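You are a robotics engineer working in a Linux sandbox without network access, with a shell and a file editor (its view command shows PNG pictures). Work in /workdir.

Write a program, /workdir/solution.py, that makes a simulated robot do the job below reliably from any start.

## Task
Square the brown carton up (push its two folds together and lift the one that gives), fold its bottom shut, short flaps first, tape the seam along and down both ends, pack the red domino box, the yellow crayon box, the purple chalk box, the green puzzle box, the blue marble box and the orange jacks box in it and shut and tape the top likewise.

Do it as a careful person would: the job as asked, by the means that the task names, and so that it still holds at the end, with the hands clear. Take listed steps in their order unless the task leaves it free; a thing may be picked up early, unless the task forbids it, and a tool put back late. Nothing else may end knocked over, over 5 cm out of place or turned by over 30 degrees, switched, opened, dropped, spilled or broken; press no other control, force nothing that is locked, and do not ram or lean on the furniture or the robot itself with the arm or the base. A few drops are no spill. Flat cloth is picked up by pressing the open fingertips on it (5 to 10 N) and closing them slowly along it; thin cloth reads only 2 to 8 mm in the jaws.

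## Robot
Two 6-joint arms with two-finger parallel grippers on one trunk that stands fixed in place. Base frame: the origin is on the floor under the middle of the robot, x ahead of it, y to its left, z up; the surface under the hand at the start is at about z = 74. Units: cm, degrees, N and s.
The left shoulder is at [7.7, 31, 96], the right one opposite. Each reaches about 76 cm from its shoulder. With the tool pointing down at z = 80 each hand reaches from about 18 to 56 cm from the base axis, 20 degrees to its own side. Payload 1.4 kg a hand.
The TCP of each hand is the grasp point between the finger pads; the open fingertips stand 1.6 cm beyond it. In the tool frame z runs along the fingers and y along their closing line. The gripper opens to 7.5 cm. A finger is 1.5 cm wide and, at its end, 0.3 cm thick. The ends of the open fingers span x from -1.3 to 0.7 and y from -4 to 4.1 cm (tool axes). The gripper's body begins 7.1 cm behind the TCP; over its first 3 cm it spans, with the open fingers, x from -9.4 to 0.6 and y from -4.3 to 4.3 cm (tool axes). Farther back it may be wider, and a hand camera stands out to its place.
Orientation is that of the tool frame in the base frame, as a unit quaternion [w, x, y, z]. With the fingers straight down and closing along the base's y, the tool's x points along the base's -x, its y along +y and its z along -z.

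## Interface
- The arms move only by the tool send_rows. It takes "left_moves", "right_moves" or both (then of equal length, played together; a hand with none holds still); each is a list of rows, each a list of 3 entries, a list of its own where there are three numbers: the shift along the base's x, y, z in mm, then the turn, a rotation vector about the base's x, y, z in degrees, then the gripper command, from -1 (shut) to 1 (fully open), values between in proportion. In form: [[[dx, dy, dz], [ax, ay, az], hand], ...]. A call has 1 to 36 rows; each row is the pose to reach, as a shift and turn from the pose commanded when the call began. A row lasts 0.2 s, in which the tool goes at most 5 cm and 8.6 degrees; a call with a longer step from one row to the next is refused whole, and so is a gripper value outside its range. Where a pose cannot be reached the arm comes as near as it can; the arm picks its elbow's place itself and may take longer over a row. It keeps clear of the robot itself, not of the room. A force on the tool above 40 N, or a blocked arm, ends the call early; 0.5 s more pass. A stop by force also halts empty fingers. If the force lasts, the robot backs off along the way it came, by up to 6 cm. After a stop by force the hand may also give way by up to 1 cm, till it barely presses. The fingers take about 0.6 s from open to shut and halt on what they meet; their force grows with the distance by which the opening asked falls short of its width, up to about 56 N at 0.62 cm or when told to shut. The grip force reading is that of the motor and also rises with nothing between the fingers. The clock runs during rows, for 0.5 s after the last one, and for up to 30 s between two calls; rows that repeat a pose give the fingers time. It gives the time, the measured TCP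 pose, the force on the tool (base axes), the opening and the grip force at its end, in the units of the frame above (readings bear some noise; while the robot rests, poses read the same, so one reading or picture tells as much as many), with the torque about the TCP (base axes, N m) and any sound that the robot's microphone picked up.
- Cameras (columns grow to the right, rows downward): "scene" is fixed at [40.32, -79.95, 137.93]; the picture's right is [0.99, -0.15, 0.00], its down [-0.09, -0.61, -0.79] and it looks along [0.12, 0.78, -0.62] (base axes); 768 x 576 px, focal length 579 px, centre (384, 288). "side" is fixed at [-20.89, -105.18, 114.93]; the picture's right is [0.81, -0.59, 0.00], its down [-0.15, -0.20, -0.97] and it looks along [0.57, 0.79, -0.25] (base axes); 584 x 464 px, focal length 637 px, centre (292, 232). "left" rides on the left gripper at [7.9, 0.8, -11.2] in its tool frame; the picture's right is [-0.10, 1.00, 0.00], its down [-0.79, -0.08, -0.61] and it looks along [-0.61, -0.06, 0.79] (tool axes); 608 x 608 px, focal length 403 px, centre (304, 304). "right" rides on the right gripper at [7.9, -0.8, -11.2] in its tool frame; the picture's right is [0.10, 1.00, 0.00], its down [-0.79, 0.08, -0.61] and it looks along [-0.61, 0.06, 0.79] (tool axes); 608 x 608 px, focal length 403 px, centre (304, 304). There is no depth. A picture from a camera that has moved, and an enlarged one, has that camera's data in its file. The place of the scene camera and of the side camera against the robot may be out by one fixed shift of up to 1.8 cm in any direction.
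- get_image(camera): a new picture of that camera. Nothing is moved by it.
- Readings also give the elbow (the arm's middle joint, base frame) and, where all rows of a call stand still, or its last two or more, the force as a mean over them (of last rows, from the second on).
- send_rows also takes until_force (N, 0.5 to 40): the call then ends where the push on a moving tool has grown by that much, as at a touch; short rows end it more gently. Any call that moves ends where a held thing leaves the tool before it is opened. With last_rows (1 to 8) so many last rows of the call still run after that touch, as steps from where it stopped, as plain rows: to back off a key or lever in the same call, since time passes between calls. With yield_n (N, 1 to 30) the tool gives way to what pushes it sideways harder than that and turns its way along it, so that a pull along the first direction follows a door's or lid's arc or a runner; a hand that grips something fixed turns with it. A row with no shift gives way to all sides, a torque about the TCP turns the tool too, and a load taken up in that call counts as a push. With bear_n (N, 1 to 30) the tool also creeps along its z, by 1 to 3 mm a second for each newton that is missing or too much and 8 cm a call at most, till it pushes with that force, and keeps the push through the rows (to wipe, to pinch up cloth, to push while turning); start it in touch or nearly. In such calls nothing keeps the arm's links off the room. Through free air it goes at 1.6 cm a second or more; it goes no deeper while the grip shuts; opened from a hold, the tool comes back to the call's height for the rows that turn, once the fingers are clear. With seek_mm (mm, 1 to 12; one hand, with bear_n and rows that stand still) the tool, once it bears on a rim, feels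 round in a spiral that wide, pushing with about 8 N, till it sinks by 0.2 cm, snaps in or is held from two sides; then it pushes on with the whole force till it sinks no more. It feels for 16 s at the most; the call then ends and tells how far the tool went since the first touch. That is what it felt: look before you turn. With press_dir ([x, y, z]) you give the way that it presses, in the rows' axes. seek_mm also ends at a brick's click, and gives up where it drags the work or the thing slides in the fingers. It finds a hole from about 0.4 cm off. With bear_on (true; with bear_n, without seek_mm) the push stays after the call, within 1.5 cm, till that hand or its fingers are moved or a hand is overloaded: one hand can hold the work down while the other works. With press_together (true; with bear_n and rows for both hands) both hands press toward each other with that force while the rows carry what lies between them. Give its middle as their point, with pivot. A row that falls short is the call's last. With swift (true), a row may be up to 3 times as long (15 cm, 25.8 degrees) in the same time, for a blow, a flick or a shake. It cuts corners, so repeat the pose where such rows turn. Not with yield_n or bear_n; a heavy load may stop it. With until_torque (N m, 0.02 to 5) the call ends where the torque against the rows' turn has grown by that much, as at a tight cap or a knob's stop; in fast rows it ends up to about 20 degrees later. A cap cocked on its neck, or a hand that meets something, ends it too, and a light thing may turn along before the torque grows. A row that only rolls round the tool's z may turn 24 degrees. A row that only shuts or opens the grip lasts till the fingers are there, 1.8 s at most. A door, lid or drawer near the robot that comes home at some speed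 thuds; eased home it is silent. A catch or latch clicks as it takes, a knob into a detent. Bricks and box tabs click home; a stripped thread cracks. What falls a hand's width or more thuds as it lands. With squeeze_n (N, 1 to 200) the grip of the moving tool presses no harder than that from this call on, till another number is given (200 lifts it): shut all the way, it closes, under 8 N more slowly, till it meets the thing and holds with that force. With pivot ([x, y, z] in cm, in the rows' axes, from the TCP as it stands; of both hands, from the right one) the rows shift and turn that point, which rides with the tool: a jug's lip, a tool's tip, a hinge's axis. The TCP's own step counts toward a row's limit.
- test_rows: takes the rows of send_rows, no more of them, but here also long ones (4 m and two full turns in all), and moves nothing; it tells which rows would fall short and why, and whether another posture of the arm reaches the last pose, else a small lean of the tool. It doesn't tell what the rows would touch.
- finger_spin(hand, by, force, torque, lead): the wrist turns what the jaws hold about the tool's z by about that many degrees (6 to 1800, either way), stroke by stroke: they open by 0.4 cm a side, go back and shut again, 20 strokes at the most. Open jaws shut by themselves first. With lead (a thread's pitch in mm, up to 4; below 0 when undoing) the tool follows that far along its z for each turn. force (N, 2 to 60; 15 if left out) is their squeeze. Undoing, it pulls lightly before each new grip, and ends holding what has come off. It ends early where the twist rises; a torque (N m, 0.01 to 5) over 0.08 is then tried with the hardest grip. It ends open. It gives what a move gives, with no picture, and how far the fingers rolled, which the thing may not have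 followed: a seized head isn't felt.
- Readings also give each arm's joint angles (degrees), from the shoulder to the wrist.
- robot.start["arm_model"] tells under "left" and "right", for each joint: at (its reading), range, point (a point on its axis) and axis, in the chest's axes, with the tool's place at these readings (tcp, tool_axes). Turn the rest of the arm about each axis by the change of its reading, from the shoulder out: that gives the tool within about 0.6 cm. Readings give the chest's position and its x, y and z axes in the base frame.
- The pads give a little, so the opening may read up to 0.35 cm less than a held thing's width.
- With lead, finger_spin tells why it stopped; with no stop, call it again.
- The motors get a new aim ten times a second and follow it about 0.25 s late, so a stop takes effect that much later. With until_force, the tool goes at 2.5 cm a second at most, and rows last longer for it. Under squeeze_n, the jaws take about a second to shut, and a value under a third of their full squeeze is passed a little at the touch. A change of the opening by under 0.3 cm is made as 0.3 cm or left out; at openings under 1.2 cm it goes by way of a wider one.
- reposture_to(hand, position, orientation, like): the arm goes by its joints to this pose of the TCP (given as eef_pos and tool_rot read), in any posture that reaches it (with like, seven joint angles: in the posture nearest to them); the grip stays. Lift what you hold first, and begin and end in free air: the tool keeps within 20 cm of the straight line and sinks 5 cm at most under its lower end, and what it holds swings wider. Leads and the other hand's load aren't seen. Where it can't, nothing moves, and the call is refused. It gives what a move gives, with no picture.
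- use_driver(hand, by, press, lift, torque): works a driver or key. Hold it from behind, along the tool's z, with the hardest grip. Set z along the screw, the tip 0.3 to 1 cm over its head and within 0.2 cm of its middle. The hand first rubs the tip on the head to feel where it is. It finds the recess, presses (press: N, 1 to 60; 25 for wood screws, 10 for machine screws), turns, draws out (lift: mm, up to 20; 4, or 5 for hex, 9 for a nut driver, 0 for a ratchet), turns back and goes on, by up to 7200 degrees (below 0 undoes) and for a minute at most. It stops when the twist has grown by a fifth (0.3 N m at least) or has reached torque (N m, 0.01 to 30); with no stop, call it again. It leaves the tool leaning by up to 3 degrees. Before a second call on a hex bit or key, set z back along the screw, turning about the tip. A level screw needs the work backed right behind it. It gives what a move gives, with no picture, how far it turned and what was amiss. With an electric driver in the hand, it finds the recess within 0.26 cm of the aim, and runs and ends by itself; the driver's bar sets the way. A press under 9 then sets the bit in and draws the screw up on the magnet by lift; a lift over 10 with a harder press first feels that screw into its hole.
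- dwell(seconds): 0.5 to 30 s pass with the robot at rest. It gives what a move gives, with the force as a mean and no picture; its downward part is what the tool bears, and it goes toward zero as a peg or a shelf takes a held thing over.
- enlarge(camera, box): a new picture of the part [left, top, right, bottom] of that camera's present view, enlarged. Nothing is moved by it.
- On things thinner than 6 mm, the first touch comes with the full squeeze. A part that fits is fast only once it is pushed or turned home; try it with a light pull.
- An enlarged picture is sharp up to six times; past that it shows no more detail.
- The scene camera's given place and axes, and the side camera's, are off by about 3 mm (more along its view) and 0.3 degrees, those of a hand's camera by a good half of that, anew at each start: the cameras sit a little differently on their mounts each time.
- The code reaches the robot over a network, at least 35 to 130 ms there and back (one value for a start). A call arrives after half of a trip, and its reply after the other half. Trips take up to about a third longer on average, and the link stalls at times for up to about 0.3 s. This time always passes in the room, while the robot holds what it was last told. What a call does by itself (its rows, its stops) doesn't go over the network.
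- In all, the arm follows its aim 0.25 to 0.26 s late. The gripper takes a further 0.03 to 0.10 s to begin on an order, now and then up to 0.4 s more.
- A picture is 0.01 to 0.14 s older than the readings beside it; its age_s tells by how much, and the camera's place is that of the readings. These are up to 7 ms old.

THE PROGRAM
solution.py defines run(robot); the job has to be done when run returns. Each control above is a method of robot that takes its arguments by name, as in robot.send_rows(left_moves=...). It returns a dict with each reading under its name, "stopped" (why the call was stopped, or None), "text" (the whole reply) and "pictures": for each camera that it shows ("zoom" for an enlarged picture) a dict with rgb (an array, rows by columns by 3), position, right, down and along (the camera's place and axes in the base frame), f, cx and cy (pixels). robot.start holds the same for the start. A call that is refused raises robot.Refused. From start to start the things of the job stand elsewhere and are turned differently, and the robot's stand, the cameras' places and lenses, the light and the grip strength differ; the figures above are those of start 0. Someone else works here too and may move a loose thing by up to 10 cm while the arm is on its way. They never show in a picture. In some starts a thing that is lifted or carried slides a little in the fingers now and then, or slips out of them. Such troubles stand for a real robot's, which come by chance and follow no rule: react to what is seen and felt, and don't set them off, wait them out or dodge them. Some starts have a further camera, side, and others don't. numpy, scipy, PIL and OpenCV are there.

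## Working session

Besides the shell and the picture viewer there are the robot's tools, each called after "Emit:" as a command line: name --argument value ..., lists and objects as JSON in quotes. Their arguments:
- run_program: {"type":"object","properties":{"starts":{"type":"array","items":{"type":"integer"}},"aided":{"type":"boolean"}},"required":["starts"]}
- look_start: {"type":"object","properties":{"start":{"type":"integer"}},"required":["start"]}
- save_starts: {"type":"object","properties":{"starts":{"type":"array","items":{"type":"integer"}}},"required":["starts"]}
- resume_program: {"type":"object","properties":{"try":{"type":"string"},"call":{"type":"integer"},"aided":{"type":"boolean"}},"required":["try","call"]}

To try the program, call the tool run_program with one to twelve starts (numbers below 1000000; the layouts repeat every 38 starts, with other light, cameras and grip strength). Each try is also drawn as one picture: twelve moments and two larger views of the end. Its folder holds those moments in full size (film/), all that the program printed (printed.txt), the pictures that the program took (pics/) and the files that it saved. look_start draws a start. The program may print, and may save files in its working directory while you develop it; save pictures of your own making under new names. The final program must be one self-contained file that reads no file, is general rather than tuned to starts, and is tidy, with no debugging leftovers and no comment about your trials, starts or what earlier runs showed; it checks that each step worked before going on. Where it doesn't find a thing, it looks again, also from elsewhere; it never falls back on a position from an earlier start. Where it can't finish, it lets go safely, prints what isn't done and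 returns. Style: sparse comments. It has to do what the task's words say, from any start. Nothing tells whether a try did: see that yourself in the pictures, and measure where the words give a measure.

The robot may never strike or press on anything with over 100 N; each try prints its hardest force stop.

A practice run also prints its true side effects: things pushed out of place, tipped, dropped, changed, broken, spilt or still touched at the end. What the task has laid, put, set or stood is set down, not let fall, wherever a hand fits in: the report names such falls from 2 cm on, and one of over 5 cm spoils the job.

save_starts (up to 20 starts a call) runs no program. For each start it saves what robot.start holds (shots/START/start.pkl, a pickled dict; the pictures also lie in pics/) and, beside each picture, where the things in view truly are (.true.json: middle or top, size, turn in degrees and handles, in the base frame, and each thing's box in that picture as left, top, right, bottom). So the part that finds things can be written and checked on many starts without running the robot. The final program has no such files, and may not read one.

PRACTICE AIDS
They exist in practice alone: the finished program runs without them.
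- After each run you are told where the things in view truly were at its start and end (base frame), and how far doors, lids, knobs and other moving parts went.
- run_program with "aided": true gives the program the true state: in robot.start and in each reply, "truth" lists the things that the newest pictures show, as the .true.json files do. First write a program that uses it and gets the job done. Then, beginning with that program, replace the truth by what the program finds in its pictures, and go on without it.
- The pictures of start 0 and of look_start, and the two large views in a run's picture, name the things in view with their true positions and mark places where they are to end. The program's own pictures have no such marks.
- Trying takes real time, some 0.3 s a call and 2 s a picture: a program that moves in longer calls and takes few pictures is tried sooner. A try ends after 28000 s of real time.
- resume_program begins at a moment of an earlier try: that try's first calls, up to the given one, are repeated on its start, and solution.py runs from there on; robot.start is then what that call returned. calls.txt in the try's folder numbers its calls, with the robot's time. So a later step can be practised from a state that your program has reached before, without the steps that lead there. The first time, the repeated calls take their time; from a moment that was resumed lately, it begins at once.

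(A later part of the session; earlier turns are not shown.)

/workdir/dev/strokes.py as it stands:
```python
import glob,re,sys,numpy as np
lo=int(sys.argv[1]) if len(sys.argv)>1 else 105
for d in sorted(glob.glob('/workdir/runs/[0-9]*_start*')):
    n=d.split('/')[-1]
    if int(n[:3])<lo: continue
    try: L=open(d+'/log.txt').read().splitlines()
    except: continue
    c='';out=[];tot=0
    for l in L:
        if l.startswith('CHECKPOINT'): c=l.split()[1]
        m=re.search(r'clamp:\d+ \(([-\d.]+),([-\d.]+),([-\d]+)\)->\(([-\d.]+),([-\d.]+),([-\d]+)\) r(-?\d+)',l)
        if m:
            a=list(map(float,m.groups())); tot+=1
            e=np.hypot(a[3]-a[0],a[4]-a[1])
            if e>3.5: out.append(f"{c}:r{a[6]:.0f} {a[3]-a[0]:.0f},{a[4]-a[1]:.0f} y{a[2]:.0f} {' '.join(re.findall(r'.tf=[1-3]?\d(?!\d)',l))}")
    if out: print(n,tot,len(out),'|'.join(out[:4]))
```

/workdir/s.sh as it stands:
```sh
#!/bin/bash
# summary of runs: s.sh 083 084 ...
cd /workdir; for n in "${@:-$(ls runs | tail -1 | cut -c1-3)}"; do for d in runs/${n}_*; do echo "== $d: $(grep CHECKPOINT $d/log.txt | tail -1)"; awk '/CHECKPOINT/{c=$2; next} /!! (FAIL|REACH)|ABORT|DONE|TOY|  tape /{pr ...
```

Emit:
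run_program --starts '[58,59,60,61,62,63,64,65]' --aided true

```text
start 58: the program ran to its end; ended at 2457 s after 1586 calls; force stops 0; side effects: none; picture: runs/130_start58/film.png
truly, at the start (base frame, cm): brown carton middle [42.0, -14.9, 74.2], turned -32.0 degrees; red domino box middle [63.9, 12.6, 75.7], turned 111.0 degrees; brown carton inside top [39.9, -18.3, 81.8], turned -32.0 degrees; yellow crayon box middle [34.0, 7.2, 75.1], turned -60.0 degrees; purple chalk box middle [52.7, 3.3, 75.3], turned 135.0 degrees; green puzzle box middle [51.4, 15.1, 75.8], turned 90.0 degrees; blue marble box middle [31.6, 20.2, 75.8], turned -82.0 degrees; orange jacks box middle [51.4, 26.1, 75.5], turned 147.0 degrees; brown carton left bottom flap middle [34.8, -19.9, 74.8], turned to 0.0 degrees (shut 90.0, open 0.0); brown carton left wall middle [39.0, -13.1, 74.8], turned to 2.0 degrees (shut 90.0, open 0.0); brown carton front bottom flap middle [37.6, -22.1, 74.2], turned to 0.0 degrees (shut 90.0, open 0.0); brown carton left top flap middle [43.2, -6.3, 74.8], turned to 0.0 degrees (shut 90.0, open 0.0); brown carton front top flap middle [46.4, -7.8, 74.2], turned to 0.0 degrees (shut 90.0, open 0.0); brown carton back bottom flap middle [50.4, -29.9, 75.1], turned to 0.0 degrees (shut 90.0, open 0.0); brown carton back wall middle [54.8, -22.8, 75.1], turned to 178.0 degrees (shut 90.0, open 0.0); brown carton right bottom flap middle [53.6, -31.4, 74.4], turned to -0.0 degrees (shut 90.0, open 0.0)
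truly, at the end (base frame, cm): brown carton middle [51.6, -13.7, 78.7], turned -93.0 degrees; red domino box middle [40.5, -17.8, 76.4], turned 84.0 degrees; brown carton inside top [43.9, -13.3, 74.8], turned -93.0 degrees; yellow crayon box middle [47.4, -18.7, 75.8], turned 85.0 degrees; purple chalk box middle [47.0, -9.1, 76.0], turned 90.0 degrees; green puzzle box middle [40.2, -8.1, 76.5], turned 85.0 degrees; blue marble box middle [47.5, -14.1, 78.9], turned -88.0 degrees; orange jacks box middle [40.8, -12.9, 79.7], turned -95.0 degrees; brown carton left top flap middle [44.4, -6.0, 82.9], turned to 90.0 degrees (shut 90.0, open 0.0); brown carton left wall middle [44.6, -2.2, 78.7], turned to 89.4 degrees (shut 90.0, open 0.0); brown carton back top flap middle [40.1, -13.2, 83.3], turned to 90.2 degrees (shut 90.0, open 0.0); brown carton back wall middle [36.2, -12.9, 78.7], turned to 90.6 degrees (shut 90.0, open 0.0); brown carton left bottom flap middle [44.4, -6.0, 74.5], turned to 89.7 degrees (shut 90.0, open 0.0); brown carton front top flap middle [47.8, -13.5, 83.3], turned to 90.3 degrees (shut 90.0, open 0.0); brown carton right wall middle [43.3, -24.5, 78.7], turned to 89.4 degrees (shut 90.0, open 0.0); brown carton back bottom flap middle [40.1, -13.2, 74.2], turned to 90.0 degrees (shut 90.0, open 0.0)
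truly, parts that move: brown carton left bottom flap turns from 90 (shut) to 0 (open) degrees: 0 at the start, 0 to 124.4 on the way, 89.7 at the end; brown carton left wall turns from 90 (shut) to 0 (open) degrees: 2 at the start, 2 to 135 on the way, 89.4 at the end; brown carton front bottom flap turns from 90 (shut) to 0 (open) degrees: 0 at the start, -1.4 to 90.3 on the way, 90 at the end; brown carton left top flap turns from 90 (shut) to 0 (open) degrees: 0 at the start, -0.5 to 124.2 on the way, 90 at the end; brown carton front top flap turns from 90 (shut) to 0 (open) degrees: 0 at the start, -12.3 to 90.3 on the way, 90.3 at the end; brown carton back bottom flap turns from 90 (shut) to 0 (open) degrees: 0 at the start, -1.4 to 90.3 on the way, 90 at the end; brown carton back wall turns from 90 (shut) to 0 (open) degrees: 178 at the start, 45 to 178 on the way, 90.6 at the end; brown carton right bottom flap turns from 90 (shut) to 0 (open) degrees: -0 at the start, -0 to 124.8 on the way, 89.7 at the end

start 59: the program ran to its end; ended at 2110 s after 1399 calls; force stops 0; side effects: none; picture: runs/130_start59/film.png
truly, at the start (base frame, cm): brown carton middle [48.5, -4.5, 74.2], turned -90.0 degrees; red domino box middle [34.6, 12.3, 75.7], turned 7.0 degrees; brown carton inside top [44.5, -4.5, 81.8], turned -90.0 degrees; yellow crayon box middle [50.0, 15.4, 75.1], turned 163.0 degrees; purple chalk box middle [66.4, 17.4, 75.3], turned 67.0 degrees; green puzzle box middle [61.0, 29.3, 75.8], turned -37.0 degrees; blue marble box middle [38.6, 22.1, 75.8], turned 28.0 degrees; orange jacks box middle [50.6, 37.6, 75.5], turned -176.0 degrees; brown carton front bottom flap middle [40.1, -4.5, 74.2], turned to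 0.0 degrees (shut 90.0, open 0.0); brown carton left bottom flap middle [40.5, -1.0, 74.8], turned to 0.0 degrees (shut 90.0, open 0.0); brown carton back bottom flap middle [40.1, -19.5, 75.1], turned to 0.0 degrees (shut 90.0, open 0.0); brown carton right bottom flap middle [40.5, -23.0, 74.4], turned to -0.0 degrees (shut 90.0, open 0.0); brown carton left wall middle [48.5, -1.0, 74.8], turned to 2.0 degrees (shut 90.0, open 0.0); brown carton back wall middle [48.5, -19.5, 75.1], turned to 178.0 degrees (shut 90.0, open 0.0); brown carton right wall middle [48.5, -23.0, 74.4], turned to 2.0 degrees (shut 90.0, open 0.0); brown carton left top flap middle [56.5, -1.0, 74.8], turned to 0.0 degrees (shut 90.0, open 0.0)
truly, at the end (base frame, cm): brown carton middle [50.6, -13.2, 78.7], turned -93.0 degrees; red domino box middle [39.7, -16.6, 76.4], turned -95.0 degrees; brown carton inside top [42.9, -12.8, 74.8], turned -93.0 degrees; yellow crayon box middle [46.5, -17.7, 75.8], turned -95.0 degrees; purple chalk box middle [46.5, -8.5, 76.0], turned 94.0 degrees; green puzzle box middle [39.4, -7.6, 76.5], turned 87.0 degrees; blue marble box middle [46.3, -13.1, 78.9], turned 88.0 degrees; orange jacks box middle [39.8, -12.7, 79.7], turned -92.0 degrees; brown carton left top flap middle [43.1, -5.1, 82.9], turned to 90.0 degrees (shut 90.0, open 0.0); brown carton left wall middle [43.5, -1.3, 78.7], turned to 92.4 degrees (shut 90.0, open 0.0); brown carton back top flap middle [39.1, -11.9, 83.3], turned to 90.1 degrees (shut 90.0, open 0.0); brown carton back wall middle [35.3, -11.7, 78.7], turned to 87.6 degrees (shut 90.0, open 0.0); brown carton left bottom flap middle [43.1, -5.1, 74.5], turned to 89.7 degrees (shut 90.0, open 0.0); brown carton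 front top flap middle [46.8, -13.0, 83.3], turned to 90.3 degrees (shut 90.0, open 0.0); brown carton back bottom flap middle [39.1, -11.9, 74.2], turned to 90.0 degrees (shut 90.0, open 0.0); brown carton right top flap middle [42.7, -19.8, 82.9], turned to 90.0 degrees (shut 90.0, open 0.0)
truly, parts that move: brown carton front bottom flap turns from 90 (shut) to 0 (open) degrees: 0 at the start, -1.4 to 90.3 on the way, 90 at the end; brown carton left bottom flap turns from 90 (shut) to 0 (open) degrees: 0 at the start, 0 to 124.9 on the way, 89.7 at the end; brown carton back bottom flap turns from 90 (shut) to 0 (open) degrees: 0 at the start, -1.2 to 90.3 on the way, 90 at the end; brown carton right bottom flap turns from 90 (shut) to 0 (open) degrees: -0 at the start, -0 to 122.7 on the way, 89.7 at the end; brown carton left wall turns from 90 (shut) to 0 (open) degrees: 2 at the start, 2 to 135 on the way, 92.4 at the end; brown carton back wall turns from 90 (shut) to 0 (open) degrees: 178 at the start, 45 to 178 on the way, 87.6 at the end; brown carton right wall turns from 90 (shut) to 0 (open) degrees: 2 at the start, 2 to 135 on the way, 92.4 at the end; brown carton left top flap turns from 90 (shut) to 0 (open) degrees: 0 at the start, 0 to 123 on the way, 90 at the end

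start 60: the program ran to its end; ended at 2283 s after 1561 calls; force stops 2, the hardest at 40 N; side effects: none; picture: runs/130_start60/film.png
truly, at the start (base frame, cm): brown carton middle [44.2, -18.0, 74.2], turned -92.0 degrees; red domino box middle [42.9, 25.5, 75.7], turned 156.0 degrees; brown carton inside top [40.3, -17.9, 81.8], turned -92.0 degrees; yellow crayon box middle [49.2, 6.4, 75.1], turned -82.0 degrees; purple chalk box middle [65.9, 9.0, 75.3], turned 145.0 degrees; green puzzle box middle [38.2, 4.4, 75.8], turned 165.0 degrees; blue marble box middle [60.9, 23.8, 75.8], turned -178.0 degrees; orange jacks box middle [35.9, 14.1, 75.5], turned -81.0 degrees; brown carton left bottom flap middle [36.4, -14.3, 74.8], turned to 0.0 degrees (shut 90.0, open 0.0); brown carton front bottom flap middle [35.9, -17.8, 74.2], turned to 0.0 degrees (shut 90.0, open 0.0); pink gift tray middle [50.0, 62.8, 76.5], turned -90.0 degrees; brown carton left wall middle [44.3, -14.5, 74.8], turned to 2.0 degrees (shut 90.0, open 0.0); brown carton back bottom flap middle [35.4, -32.7, 75.1], turned to 0.0 degrees (shut 90.0, open 0.0); brown carton right bottom flap middle [35.7, -36.3, 74.4], turned to -0.0 degrees (shut 90.0, open 0.0); brown carton back wall middle [43.8, -33.0, 75.1], turned to 178.0 degrees (shut 90.0, open 0.0); brown carton left top flap middle [52.3, -14.7, 74.8], turned to 0.0 degrees (shut 90.0, open 0.0)
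truly, at the end (base frame, cm): brown carton middle [50.8, -13.0, 78.7], turned -89.0 degrees; red domino box middle [40.0, -17.7, 76.4], turned -93.0 degrees; brown carton inside top [43.1, -13.1, 74.8], turned -89.0 degrees; yellow crayon box middle [46.9, -17.7, 75.8], turned 89.0 degrees; purple chalk box middle [45.8, -8.7, 76.0], turned -88.0 degrees; green puzzle box middle [39.0, -8.1, 76.5], turned 90.0 degrees; blue marble box middle [46.7, -13.8, 78.9], turned -87.0 degrees; orange jacks box middle [39.9, -13.4, 79.7], turned -89.0 degrees; brown carton left top flap middle [43.0, -5.6, 82.9], turned to 90.0 degrees (shut 90.0, open 0.0); brown carton left wall middle [43.0, -1.8, 78.7], turned to 90.4 degrees (shut 90.0, open 0.0); brown carton back top flap middle [39.2, -13.0, 83.3], turned to 90.1 degrees (shut 90.0, open 0.0); brown carton left bottom flap middle [43.0, -5.6, 74.5], turned to 89.7 degrees (shut 90.0, open 0.0); brown carton back wall middle [35.4, -13.0, 78.7], turned to 89.6 degrees (shut 90.0, open 0.0); brown carton front top flap middle [46.9, -13.0, 83.3], turned to 90.3 degrees (shut 90.0, open 0.0); brown carton back bottom flap middle [39.2, -13.0, 74.2], turned to 90.0 degrees (shut 90.0, open 0.0); brown carton right top flap middle [43.2, -20.4, 82.9], turned to 90.0 degrees (shut 90.0, open 0.0)
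truly, parts that move: brown carton left bottom flap turns from 90 (shut) to 0 (open) degrees: 0 at the start, 0 to 124.6 on the way, 89.7 at the end; brown carton front bottom flap turns from 90 (shut) to 0 (open) degrees: 0 at the start, -1.4 to 90.3 on the way, 90 at the end; brown carton left wall turns from 90 (shut) to 0 (open) degrees: 2 at the start, 2 to 135 on the way, 90.4 at the end; brown carton back bottom flap turns from 90 (shut) to 0 (open) degrees: 0 at the start, -1.8 to 90.3 on the way, 90 at the end; brown carton right bottom flap turns from 90 (shut) to 0 (open) degrees: -0 at the start, -0 to 123.8 on the way, 89.7 at the end; brown carton back wall turns from 90 (shut) to 0 (open) degrees: 178 at the start, 58.5 to 178 on the way, 89.6 at the end; brown carton left top flap turns from 90 (shut) to 0 (open) degrees: 0 at the start, 0 to 125.8 on the way, 90 at the end; brown carton right wall turns from 90 (shut) to 0 (open) degrees: 2 at the start, 2 to 135 on the way, 90.4 at the end

start 61: the program ran to its end; ended at 3122 s after 1854 calls; force stops 0; side effects: none; picture: runs/130_start61/film.png
truly, at the start (base frame, cm): brown carton middle [51.9, -13.2, 74.2], turned -72.0 degrees; red domino box middle [36.5, 8.1, 75.7], turned -160.0 degrees; brown carton inside top [48.2, -14.4, 81.8], turned -72.0 degrees; yellow crayon box middle [53.4, 7.3, 75.1], turned -84.0 degrees; purple chalk box middle [62.9, 9.5, 75.3], turned 106.0 degrees; green puzzle box middle [53.0, 18.7, 75.8], turned 163.0 degrees; blue marble box middle [41.6, 27.4, 75.8], turned 52.0 degrees; orange jacks box middle [67.5, 26.3, 75.5], turned 87.0 degrees; brown carton left bottom flap middle [43.2, -12.3, 74.8], turned to 0.0 degrees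 (shut 90.0, open 0.0); brown carton front bottom flap middle [44.0, -15.8, 74.2], turned to 0.0 degrees (shut 90.0, open 0.0); brown carton left wall middle [50.9, -9.8, 74.8], turned to 2.0 degrees (shut 90.0, open 0.0); brown carton back bottom flap middle [48.6, -30.0, 75.1], turned to 0.0 degrees (shut 90.0, open 0.0); brown carton left top flap middle [58.5, -7.4, 74.8], turned to 0.0 degrees (shut 90.0, open 0.0); brown carton right bottom flap middle [50.0, -33.3, 74.4], turned to -0.0 degrees (shut 90.0, open 0.0); brown carton back wall middle [56.5, -27.5, 75.1], turned to 178.0 degrees (shut 90.0, open 0.0); brown carton front top flap middle [59.9, -10.6, 74.2], turned to 0.0 degrees (shut 90.0, open 0.0)
truly, at the end (base frame, cm): brown carton middle [50.9, -12.7, 78.7], turned -90.0 degrees; pink gift tray middle [50.0, 62.8, 76.5], turned -90.0 degrees
truly, parts that move: brown carton left bottom flap turns from 90 (shut) to 0 (open) degrees: 0 at the start, 0 to 121.6 on the way, 89.7 at the end; brown carton front bottom flap turns from 90 (shut) to 0 (open) degrees: 0 at the start, -1.5 to 90.3 on the way, 90 at the end; brown carton left wall turns from 90 (shut) to 0 (open) degrees: 2 at the start, 2 to 135 on the way, 87.4 at the end; brown carton back bottom flap turns from 90 (shut) to 0 (open) degrees: 0 at the start, -0.1 to 90.3 on the way, 90 at the end; brown carton left top flap turns from 90 (shut) to 0 (open) degrees: 0 at the start, 0 to 126.2 on the way, 90 at the end; brown carton right bottom flap turns from 90 (shut) to 0 (open) degrees: -0 at the start, -0 to 127.1 on the way, 89.7 at the end; brown carton back wall turns from 90 (shut) to 0 (open) degrees: 178 at the start, 53.9 to 178 on the way, 92.6 at the end; brown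 carton front top flap turns from 90 (shut) to 0 (open) degrees: 0 at the start, -11.6 to 90.3 on the way, 90.3 at the end

start 62: the program ran to its end; ended at 2267 s after 1428 calls; force stops 0; side effects: none; picture: runs/130_start62/film.png
truly, at the start (base frame, cm): brown carton middle [51.5, -6.4, 74.2], turned -112.0 degrees; red domino box middle [39.5, 17.5, 75.7], turned -87.0 degrees; brown carton inside top [47.9, -4.9, 81.8], turned -112.0 degrees; yellow crayon box middle [67.3, 12.2, 75.1], turned 81.0 degrees; purple chalk box middle [65.4, 27.3, 75.3], turned -119.0 degrees; green puzzle box middle [49.8, 13.3, 75.8], turned 33.0 degrees; blue marble box middle [48.6, 29.9, 75.8], turned -82.0 degrees; orange jacks box middle [36.3, 29.7, 75.5], turned 143.0 degrees; brown carton back bottom flap middle [38.1, -17.1, 75.1], turned to 0.0 degrees (shut 90.0, open 0.0); brown carton right bottom flap middle [37.2, -20.5, 74.4], turned to -0.0 degrees (shut 90.0, open 0.0); brown carton front bottom flap middle [43.8, -3.2, 74.2], turned to 0.0 degrees (shut 90.0, open 0.0); brown carton left bottom flap middle [45.5, -0.1, 74.8], turned to 0.0 degrees (shut 90.0, open 0.0); brown carton back wall middle [45.9, -20.3, 75.1], turned to 178.0 degrees (shut 90.0, open 0.0); brown carton right wall middle [44.5, -23.5, 74.4], turned to 2.0 degrees (shut 90.0, open 0.0); brown carton left wall middle [52.9, -3.1, 74.8], turned to 2.0 degrees (shut 90.0, open 0.0); brown carton back top flap middle [53.6, -23.4, 75.1], turned to 0.0 degrees (shut 90.0, open 0.0)
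truly, at the end (base frame, cm): brown carton middle [51.7, -13.1, 78.7], turned -90.0 degrees; red domino box middle [41.2, -17.7, 76.4], turned 88.0 degrees; brown carton inside top [44.0, -13.1, 74.8], turned -90.0 degrees; yellow crayon box middle [47.7, -18.1, 75.8], turned -94.0 degrees; purple chalk box middle [47.1, -9.0, 76.0], turned -89.0 degrees; green puzzle box middle [40.3, -8.7, 76.5], turned 90.0 degrees; blue marble box middle [47.5, -13.9, 78.9], turned -87.0 degrees; orange jacks box middle [40.9, -13.1, 79.7], turned -89.0 degrees; brown carton left top flap middle [44.0, -5.7, 82.9], turned to 90.0 degrees (shut 90.0, open 0.0); brown carton left wall middle [44.1, -1.8, 78.7], turned to 90.5 degrees (shut 90.0, open 0.0); brown carton back top flap middle [40.1, -12.9, 83.3], turned to 90.1 degrees (shut 90.0, open 0.0); brown carton back wall middle [36.3, -12.9, 78.7], turned to 89.5 degrees (shut 90.0, open 0.0); brown carton left bottom flap middle [44.0, -5.7, 74.5], turned to 89.7 degrees (shut 90.0, open 0.0); brown carton front top flap middle [47.9, -13.1, 83.3], turned to 90.3 degrees (shut 90.0, open 0.0); brown carton back bottom flap middle [40.1, -12.9, 74.2], turned to 90.0 degrees (shut 90.0, open 0.0); brown carton right wall middle [43.9, -24.2, 78.7], turned to 90.5 degrees (shut 90.0, open 0.0)
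truly, parts that move: brown carton back bottom flap turns from 90 (shut) to 0 (open) degrees: 0 at the start, -1.4 to 90.3 on the way, 90 at the end; brown carton right bottom flap turns from 90 (shut) to 0 (open) degrees: -0 at the start, -0 to 124.1 on the way, 89.7 at the end; brown carton front bottom flap turns from 90 (shut) to 0 (open) degrees: 0 at the start, -1.5 to 90.3 on the way, 90 at the end; brown carton left bottom flap turns from 90 (shut) to 0 (open) degrees: 0 at the start, 0 to 120.9 on the way, 89.7 at the end; brown carton back wall turns from 90 (shut) to 0 (open) degrees: 178 at the start, 57.8 to 178 on the way, 89.5 at the end; brown carton right wall turns from 90 (shut) to 0 (open) degrees: 2 at the start, 2 to 135 on the way, 90.5 at the end; brown carton left wall turns from 90 (shut) to 0 (open) degrees: 2 at the start, 2 to 135 on the way, 90.5 at the end; brown carton back top flap turns from 90 (shut) to 0 (open) degrees: 0 at the start, -12.2 to 90.3 on the way, 90.1 at the end

start 63: the program ran to its end; ended at 2338 s after 1512 calls; force stops 0; side effects: none; picture: runs/130_start63/film.png
truly, at the start (base frame, cm): brown carton middle [44.1, -17.1, 74.2], turned -76.0 degrees; red domino box middle [36.0, 4.6, 75.7], turned 98.0 degrees; brown carton inside top [40.2, -18.1, 81.8], turned -76.0 degrees; yellow crayon box middle [64.3, -17.4, 75.1], turned 7.0 degrees; purple chalk box middle [63.3, 19.0, 75.3], turned 87.0 degrees; green puzzle box middle [44.8, 12.9, 75.8], turned 8.0 degrees; blue marble box middle [49.9, 25.5, 75.8], turned 139.0 degrees; orange jacks box middle [57.1, 0.7, 75.5], turned 11.0 degrees; brown carton left bottom flap middle [35.5, -15.6, 74.8], turned to 0.0 degrees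 (shut 90.0, open 0.0); brown carton front bottom flap middle [36.0, -19.1, 74.2], turned to 0.0 degrees (shut 90.0, open 0.0); brown carton left wall middle [43.2, -13.7, 74.8], turned to 2.0 degrees (shut 90.0, open 0.0); brown carton back bottom flap middle [39.7, -33.7, 75.1], turned to 0.0 degrees (shut 90.0, open 0.0); brown carton left top flap middle [51.0, -11.7, 74.8], turned to 0.0 degrees (shut 90.0, open 0.0); brown carton front top flap middle [52.2, -15.0, 74.2], turned to 0.0 degrees (shut 90.0, open 0.0); brown carton back wall middle [47.8, -31.6, 75.1], turned to 178.0 degrees (shut 90.0, open 0.0); brown carton right bottom flap middle [40.9, -37.0, 74.4], turned to -0.0 degrees (shut 90.0, open 0.0)
truly, at the end (base frame, cm): brown carton middle [50.9, -13.7, 78.7], turned -92.0 degrees; red domino box middle [39.0, -17.8, 76.4], turned -93.0 degrees; brown carton inside top [43.2, -13.4, 74.8], turned -92.0 degrees; yellow crayon box middle [45.7, -18.4, 75.8], turned -95.0 degrees; purple chalk box middle [45.9, -9.3, 76.1], turned 87.0 degrees; green puzzle box middle [39.0, -8.5, 76.5], turned 88.0 degrees; blue marble box middle [46.3, -14.5, 78.9], turned 90.0 degrees; orange jacks box middle [39.8, -13.5, 79.7], turned 88.0 degrees; brown carton left top flap middle [43.4, -5.9, 82.9], turned to 90.0 degrees (shut 90.0, open 0.0); brown carton left wall middle [43.6, -2.1, 78.7], turned to 91.0 degrees (shut 90.0, open 0.0); brown carton back top flap middle [39.3, -13.0, 83.3], turned to 90.1 degrees (shut 90.0, open 0.0); brown carton back wall middle [35.5, -12.8, 78.7], turned to 89.0 degrees (shut 90.0, open 0.0); brown carton left bottom flap middle [43.4, -5.9, 74.5], turned to 89.7 degrees (shut 90.0, open 0.0); brown carton front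 top flap middle [47.1, -13.6, 83.3], turned to 90.3 degrees (shut 90.0, open 0.0); brown carton back bottom flap middle [39.3, -13.0, 74.2], turned to 90.0 degrees (shut 90.0, open 0.0); brown carton right top flap middle [43.0, -20.6, 82.9], turned to 90.0 degrees (shut 90.0, open 0.0)
truly, parts that move: brown carton left bottom flap turns from 90 (shut) to 0 (open) degrees: 0 at the start, 0 to 122.2 on the way, 89.7 at the end; brown carton front bottom flap turns from 90 (shut) to 0 (open) degrees: 0 at the start, -1.4 to 90.3 on the way, 90 at the end; brown carton left wall turns from 90 (shut) to 0 (open) degrees: 2 at the start, 2 to 135 on the way, 91 at the end; brown carton back bottom flap turns from 90 (shut) to 0 (open) degrees: 0 at the start, 0 to 90.3 on the way, 90 at the end; brown carton left top flap turns from 90 (shut) to 0 (open) degrees: 0 at the start, 0 to 125.8 on the way, 90 at the end; brown carton front top flap turns from 90 (shut) to 0 (open) degrees: 0 at the start, -1.4 to 90.3 on the way, 90.3 at the end; brown carton back wall turns from 90 (shut) to 0 (open) degrees: 178 at the start, 54.4 to 178 on the way, 89 at the end; brown carton right bottom flap turns from 90 (shut) to 0 (open) degrees: -0 at the start, -0 to 124 on the way, 89.7 at the end

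start 64: the program ran to its end; ended at 1220 s after 785 calls; force stops 0; side effects: post carton back bottom is still touched; post carton front bottom is still touched; post gun is still touched; post gun does not stay where it was left; picture: runs/130_start64/film.png
truly, at the start (base frame, cm): brown carton middle [53.1, -24.1, 74.2], turned -83.0 degrees; red domino box middle [46.7, 6.0, 75.7], turned -175.0 degrees; brown carton inside top [49.1, -24.6, 81.8], turned -83.0 degrees; yellow crayon box middle [56.4, 2.9, 75.1], turned 87.0 degrees; purple chalk box middle [45.9, -0.8, 75.3], turned -178.0 degrees; green puzzle box middle [64.4, 22.9, 75.8], turned -128.0 degrees; blue marble box middle [53.9, 13.5, 75.8], turned -14.0 degrees; orange jacks box middle [65.0, -4.5, 75.5], turned 50.0 degrees; brown carton left bottom flap middle [44.7, -21.7, 74.8], turned to 0.0 degrees (shut 90.0, open 0.0); brown carton front bottom flap middle [44.8, -25.2, 74.2], turned to 0.0 degrees (shut 90.0, open 0.0); brown carton left wall middle [52.6, -20.6, 74.8], turned to 2.0 degrees (shut 90.0, open 0.0); brown carton back bottom flap middle [46.7, -40.1, 75.1], turned to 0.0 degrees (shut 90.0, open 0.0); brown carton left top flap middle [60.6, -19.6, 74.8], turned to 0.0 degrees (shut 90.0, open 0.0); pink gift tray middle [60.0, 57.8, 76.5], turned -90.0 degrees; brown carton right bottom flap middle [47.5, -43.5, 74.4], turned to -0.0 degrees (shut 90.0, open 0.0); brown carton front top flap middle [61.4, -23.0, 74.2], turned to 0.0 degrees (shut 90.0, open 0.0)
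truly, at the end (base frame, cm): brown carton middle [42.2, -10.4, 86.2], turned -95.0 degrees; red domino box middle [43.9, 11.1, 75.7], turned -160.0 degrees; brown carton inside top [49.9, -11.0, 90.2], turned -95.0 degrees; yellow crayon box middle [41.7, 18.4, 75.1], turned 91.0 degrees; purple chalk box middle [45.5, 28.7, 75.3], turned 161.0 degrees; green puzzle box middle [64.4, 22.9, 75.8], turned -128.0 degrees; blue marble box middle [52.3, 16.4, 75.8], turned -32.0 degrees; orange jacks box middle [63.6, 10.9, 75.5], turned -7.0 degrees; brown carton left bottom flap middle [50.4, -4.0, 90.3], turned to 90.0 degrees (shut 90.0, open 0.0); brown carton left wall middle [50.9, -0.2, 86.1], turned to 87.4 degrees (shut 90.0, open 0.0); red tape gun middle [46.4, -29.7, 100.4], turned 144.0 degrees; brown carton front bottom flap middle [46.0, -10.7, 90.7], turned to 90.3 degrees (shut 90.0, open 0.0); brown carton back bottom flap middle [53.7, -12.0, 90.8], turned to 90.3 degrees (shut 90.0, open 0.0); brown carton right bottom flap middle [48.8, -22.6, 94.3], turned to -2.6 degrees (shut 90.0, open 0.0); brown carton back wall middle [57.5, -12.4, 86.2], turned to 92.6 degrees (shut 90.0, open 0.0); brown carton left top flap middle [50.8, -0.4, 78.1], turned to 1.2 degrees (shut 90.0, open 0.0)
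truly, parts that move: brown carton left bottom flap turns from 90 (shut) to 0 (open) degrees: 0 at the start, -1.1 to 144.7 on the way, 90 at the end; brown carton front bottom flap turns from 90 (shut) to 0 (open) degrees: 0 at the start, -18.9 to 90.3 on the way, 90.3 at the end; brown carton left wall turns from 90 (shut) to 0 (open) degrees: 2 at the start, 2 to 135 on the way, 87.4 at the end; brown carton back bottom flap turns from 90 (shut) to 0 (open) degrees: 0 at the start, -2.6 to 90.3 on the way, 90.3 at the end; brown carton left top flap turns from 90 (shut) to 0 (open) degrees: 0 at the start, 0 to 1.4 on the way, 1.2 at the end; brown carton right bottom flap turns from 90 (shut) to 0 (open) degrees: -0 at the start, -17.1 to 15.3 on the way, -2.6 at the end; brown carton front top flap turns from 90 (shut) to 0 (open) degrees: 0 at the start, 0 to 2.3 on the way, 0.9 at the end; brown carton back wall turns from 90 (shut) to 0 (open) degrees: 178 at the start, 51.1 to 178 on the way, 92.6 at the end

start 65: the program ran to its end; ended at 2144 s after 1465 calls; force stops 0; side effects: none; picture: runs/130_start65/film.png
truly, at the start (base frame, cm): red domino box middle [38.8, 30.7, 75.7], turned -163.0 degrees; brown carton inside top [31.2, -13.9, 81.8], turned -93.0 degrees; yellow crayon box middle [47.8, 8.9, 75.1], turned 102.0 degrees; purple chalk box middle [50.9, 19.6, 75.3], turned -179.0 degrees; green puzzle box middle [60.2, 2.2, 75.8], turned 2.0 degrees; blue marble box middle [34.5, 14.9, 75.8], turned 140.0 degrees; orange jacks box middle [62.1, 26.3, 75.5], turned -4.0 degrees; brown carton left wall middle [35.3, -10.6, 74.8], turned to 2.0 degrees (shut 90.0, open 0.0); brown carton back wall middle [34.3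, -29.1, 75.1], turned to 178.0 degrees (shut 90.0, open 0.0); brown carton front top flap middle [43.5, -14.6, 74.2], turned to 0.0 degrees (shut 90.0, open 0.0); brown carton front bottom flap middle [26.8, -13.6, 74.2], turned to 0.0 degrees (shut 90.0, open 0.0); brown carton left top flap middle [43.3, -11.0, 74.8], turned to 0.0 degrees (shut 90.0, open 0.0); brown carton left bottom flap middle [27.3, -10.1, 74.8], turned to 0.0 degrees (shut 90.0, open 0.0); brown carton back top flap middle [42.6, -29.5, 75.1], turned to 0.0 degrees (shut 90.0, open 0.0); brown carton back bottom flap middle [25.9, -28.6, 75.1], turned to 0.0 degrees (shut 90.0, open 0.0); brown carton right wall middle [34.1, -32.6, 74.4], turned to 2.0 degrees (shut 90.0, open 0.0)
truly, at the end (base frame, cm): brown carton middle [50.7, -12.8, 78.7], turned -93.0 degrees; red domino box middle [39.4, -17.2, 76.4], turned 87.0 degrees; brown carton inside top [43.0, -12.5, 74.8], turned -93.0 degrees; yellow crayon box middle [46.0, -17.9, 75.8], turned -93.0 degrees; purple chalk box middle [45.9, -8.4, 76.0], turned -93.0 degrees; green puzzle box middle [39.6, -7.9, 76.5], turned 88.0 degrees; blue marble box middle [46.7, -13.5, 78.9], turned 88.0 degrees; orange jacks box middle [39.6, -13.0, 79.7], turned 87.0 degrees; brown carton left top flap middle [43.5, -5.4, 82.9], turned to 90.0 degrees (shut 90.0, open 0.0); brown carton left wall middle [43.5, -1.6, 78.7], turned to 87.6 degrees (shut 90.0, open 0.0); brown carton back top flap middle [39.1, -12.9, 83.3], turned to 90.1 degrees (shut 90.0, open 0.0); red tape gun middle [40.0, -48.7, 76.9], turned 22.0 degrees; brown carton back wall middle [35.3, -12.7, 78.7], turned to 92.4 degrees (shut 90.0, open 0.0); brown carton left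 bottom flap middle [43.5, -5.4, 74.5], turned to 89.7 degrees (shut 90.0, open 0.0); brown carton front top flap middle [46.9, -12.6, 83.3], turned to 90.3 degrees (shut 90.0, open 0.0); brown carton back bottom flap middle [39.1, -12.9, 74.2], turned to 90.0 degrees (shut 90.0, open 0.0)
truly, parts that move: brown carton left wall turns from 90 (shut) to 0 (open) degrees: 2 at the start, 2 to 135 on the way, 87.6 at the end; brown carton back wall turns from 90 (shut) to 0 (open) degrees: 178 at the start, 53.5 to 178 on the way, 92.4 at the end; brown carton front top flap turns from 90 (shut) to 0 (open) degrees: 0 at the start, -1.5 to 90.3 on the way, 90.3 at the end; brown carton front bottom flap turns from 90 (shut) to 0 (open) degrees: 0 at the start, -1.2 to 90.3 on the way, 90 at the end; brown carton left top flap turns from 90 (shut) to 0 (open) degrees: 0 at the start, -0.2 to 125.9 on the way, 90 at the end; brown carton left bottom flap turns from 90 (shut) to 0 (open) degrees: 0 at the start, 0 to 119.8 on the way, 89.7 at the end; brown carton back top flap turns from 90 (shut) to 0 (open) degrees: 0 at the start, -1.6 to 90.3 on the way, 90.1 at the end; brown carton back bottom flap turns from 90 (shut) to 0 (open) degrees: 0 at the start, -0.2 to 90.3 on the way, 90 at the end
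```

```bash
cd /workdir; EX='TOY\|  tape ' ./s.sh 130; python3 dev/strokes.py 130; grep -h "inside" runs/130*/log.txt | grep -v "  see" | cut -c1-150
```

```text
== runs/130_start58: CHECKPOINT end call 1580 t 2445.4 real 2448
  [room]  !! FAIL square:1968>lay_out:1562 the carton does not slide
  [green]  !! FAIL take:1329>plan:1386 the blue has moved
  [end]DONE
== runs/130_start59: CHECKPOINT end call 1393 t 2097.5 real 2226
  [end]DONE
== runs/130_start60: CHECKPOINT end call 1555 t 2271.4 real 2294
  [stand]  !! FAIL fold_and_tape:2426>fold_near_flap:2356 stopped in row 4 (left hand): the force on the tool passed its limit at 40 N (the readings are from 
  [upright]  !! FAIL take:1329>plan:1386 the red has moved
  [green]  !! FAIL pack:2587>take:1357 stopped in row 5 (right hand): the held thing left the tool; the commanded pose is now the measured 
  [end]DONE
== runs/130_start61: CHECKPOINT turned2 call 1396 t 2103.1 real 2147
  [room]  !! FAIL square:1971>raise_fold:2020 the folds do not give
  [yellow]  !! FAIL put:1395>travel:933 stopped in row 36 (left hand): the held thing left the tool; the commanded pose is now the measured 
  [turned2]  !! FAIL strip:1851>travel:933 stopped in row 30 (right hand): the held thing left the tool; the commanded pose is now the measured
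  [turned2]  !! FAIL find:1401>search:1187 the gun is not to be found
  [turned2]  !! FAIL let_go:1431>find_fallen:2486 the gun is not to be found
  [turned2]  !! FAIL find:1401>search:1187 the gun is not to be found
  [turned2]  !! FAIL find:1401>search:1187 the gun is not to be found
  [turned2]  !! FAIL find:1401>search:1187 the gun is not to be found
  [turned2]ABORT Failure('the gun is not to be found') [('main', 2888), ('_persisting', 2865), ('persist', 2632), ('g', 2859), ('tape_on', 2431), ('stage_gun', 1770), ('move_gun', 1707),
== runs/130_start62: CHECKPOINT end call 1422 t 2255.0 real 2325
  [upright]  !! FAIL take:1329>plan:1386 the red has moved
  [end]DONE
== runs/130_start63: CHECKPOINT end call 1506 t 2323.2 real 2454
  [stand]  !! FAIL strip:1851>travel:933 stopped in row 35 (right hand): the held thing left the tool; the commanded pose is now the measured
  [orange]  !! FAIL take:1329>plan:1787 the tape gun has moved
  [end]DONE
== runs/130_start64: CHECKPOINT stand call 290 t 480.9 real 465
  [square]  !! FAIL stand:2120>set_on_end:2113 the carton has not come to stand
  [stand]  !! FAIL fold_and_tape:2424>fold_far_flap:2326 the far flap is not down
  [stand]  !! FAIL tape_half:2397>strip:1861 the roller is not on the carton
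  [stand]  !! FAIL tape_half:2397>strip:1861 the roller is not on the carton
  [stand]  !! FAIL tape_half:2397>strip:1861 the roller is not on the carton
  [stand]  !! FAIL tape_half:2397>strip:1861 the roller is not on the carton
  [stand]ABORT Failure('the roller is not on the carton') [('main', 2888), ('_persisting', 2865), ('persist', 2632), ('g', 2859), ('fold_and_tape', 2428), ('tape_half', 2397), ('strip'
== runs/130_start65: CHECKPOINT end call 1459 t 2132.2 real 2238
  [red]  !! FAIL take:1347>send:744 right hand would fall short: row 2, 3, 4 (row 2: the arm would meet the robot's body; short by 1.9 c
  [red]  !! FAIL take:1329>plan:1386 the yellow has moved
  [blue]  !! FAIL approach:1533>travel:933 stopped in row 7 (right hand): the held thing left the tool; the commanded pose is now the measured 
  [end]DONE
  inside purple (8.5, 4.5, 2.6) 183 sh0.93 sc0.08 True [ 4.44 -3.65  1.9 ] tilt 5 (array([-0.2, -0.2, -0.1]), 0, 0, 0)
```

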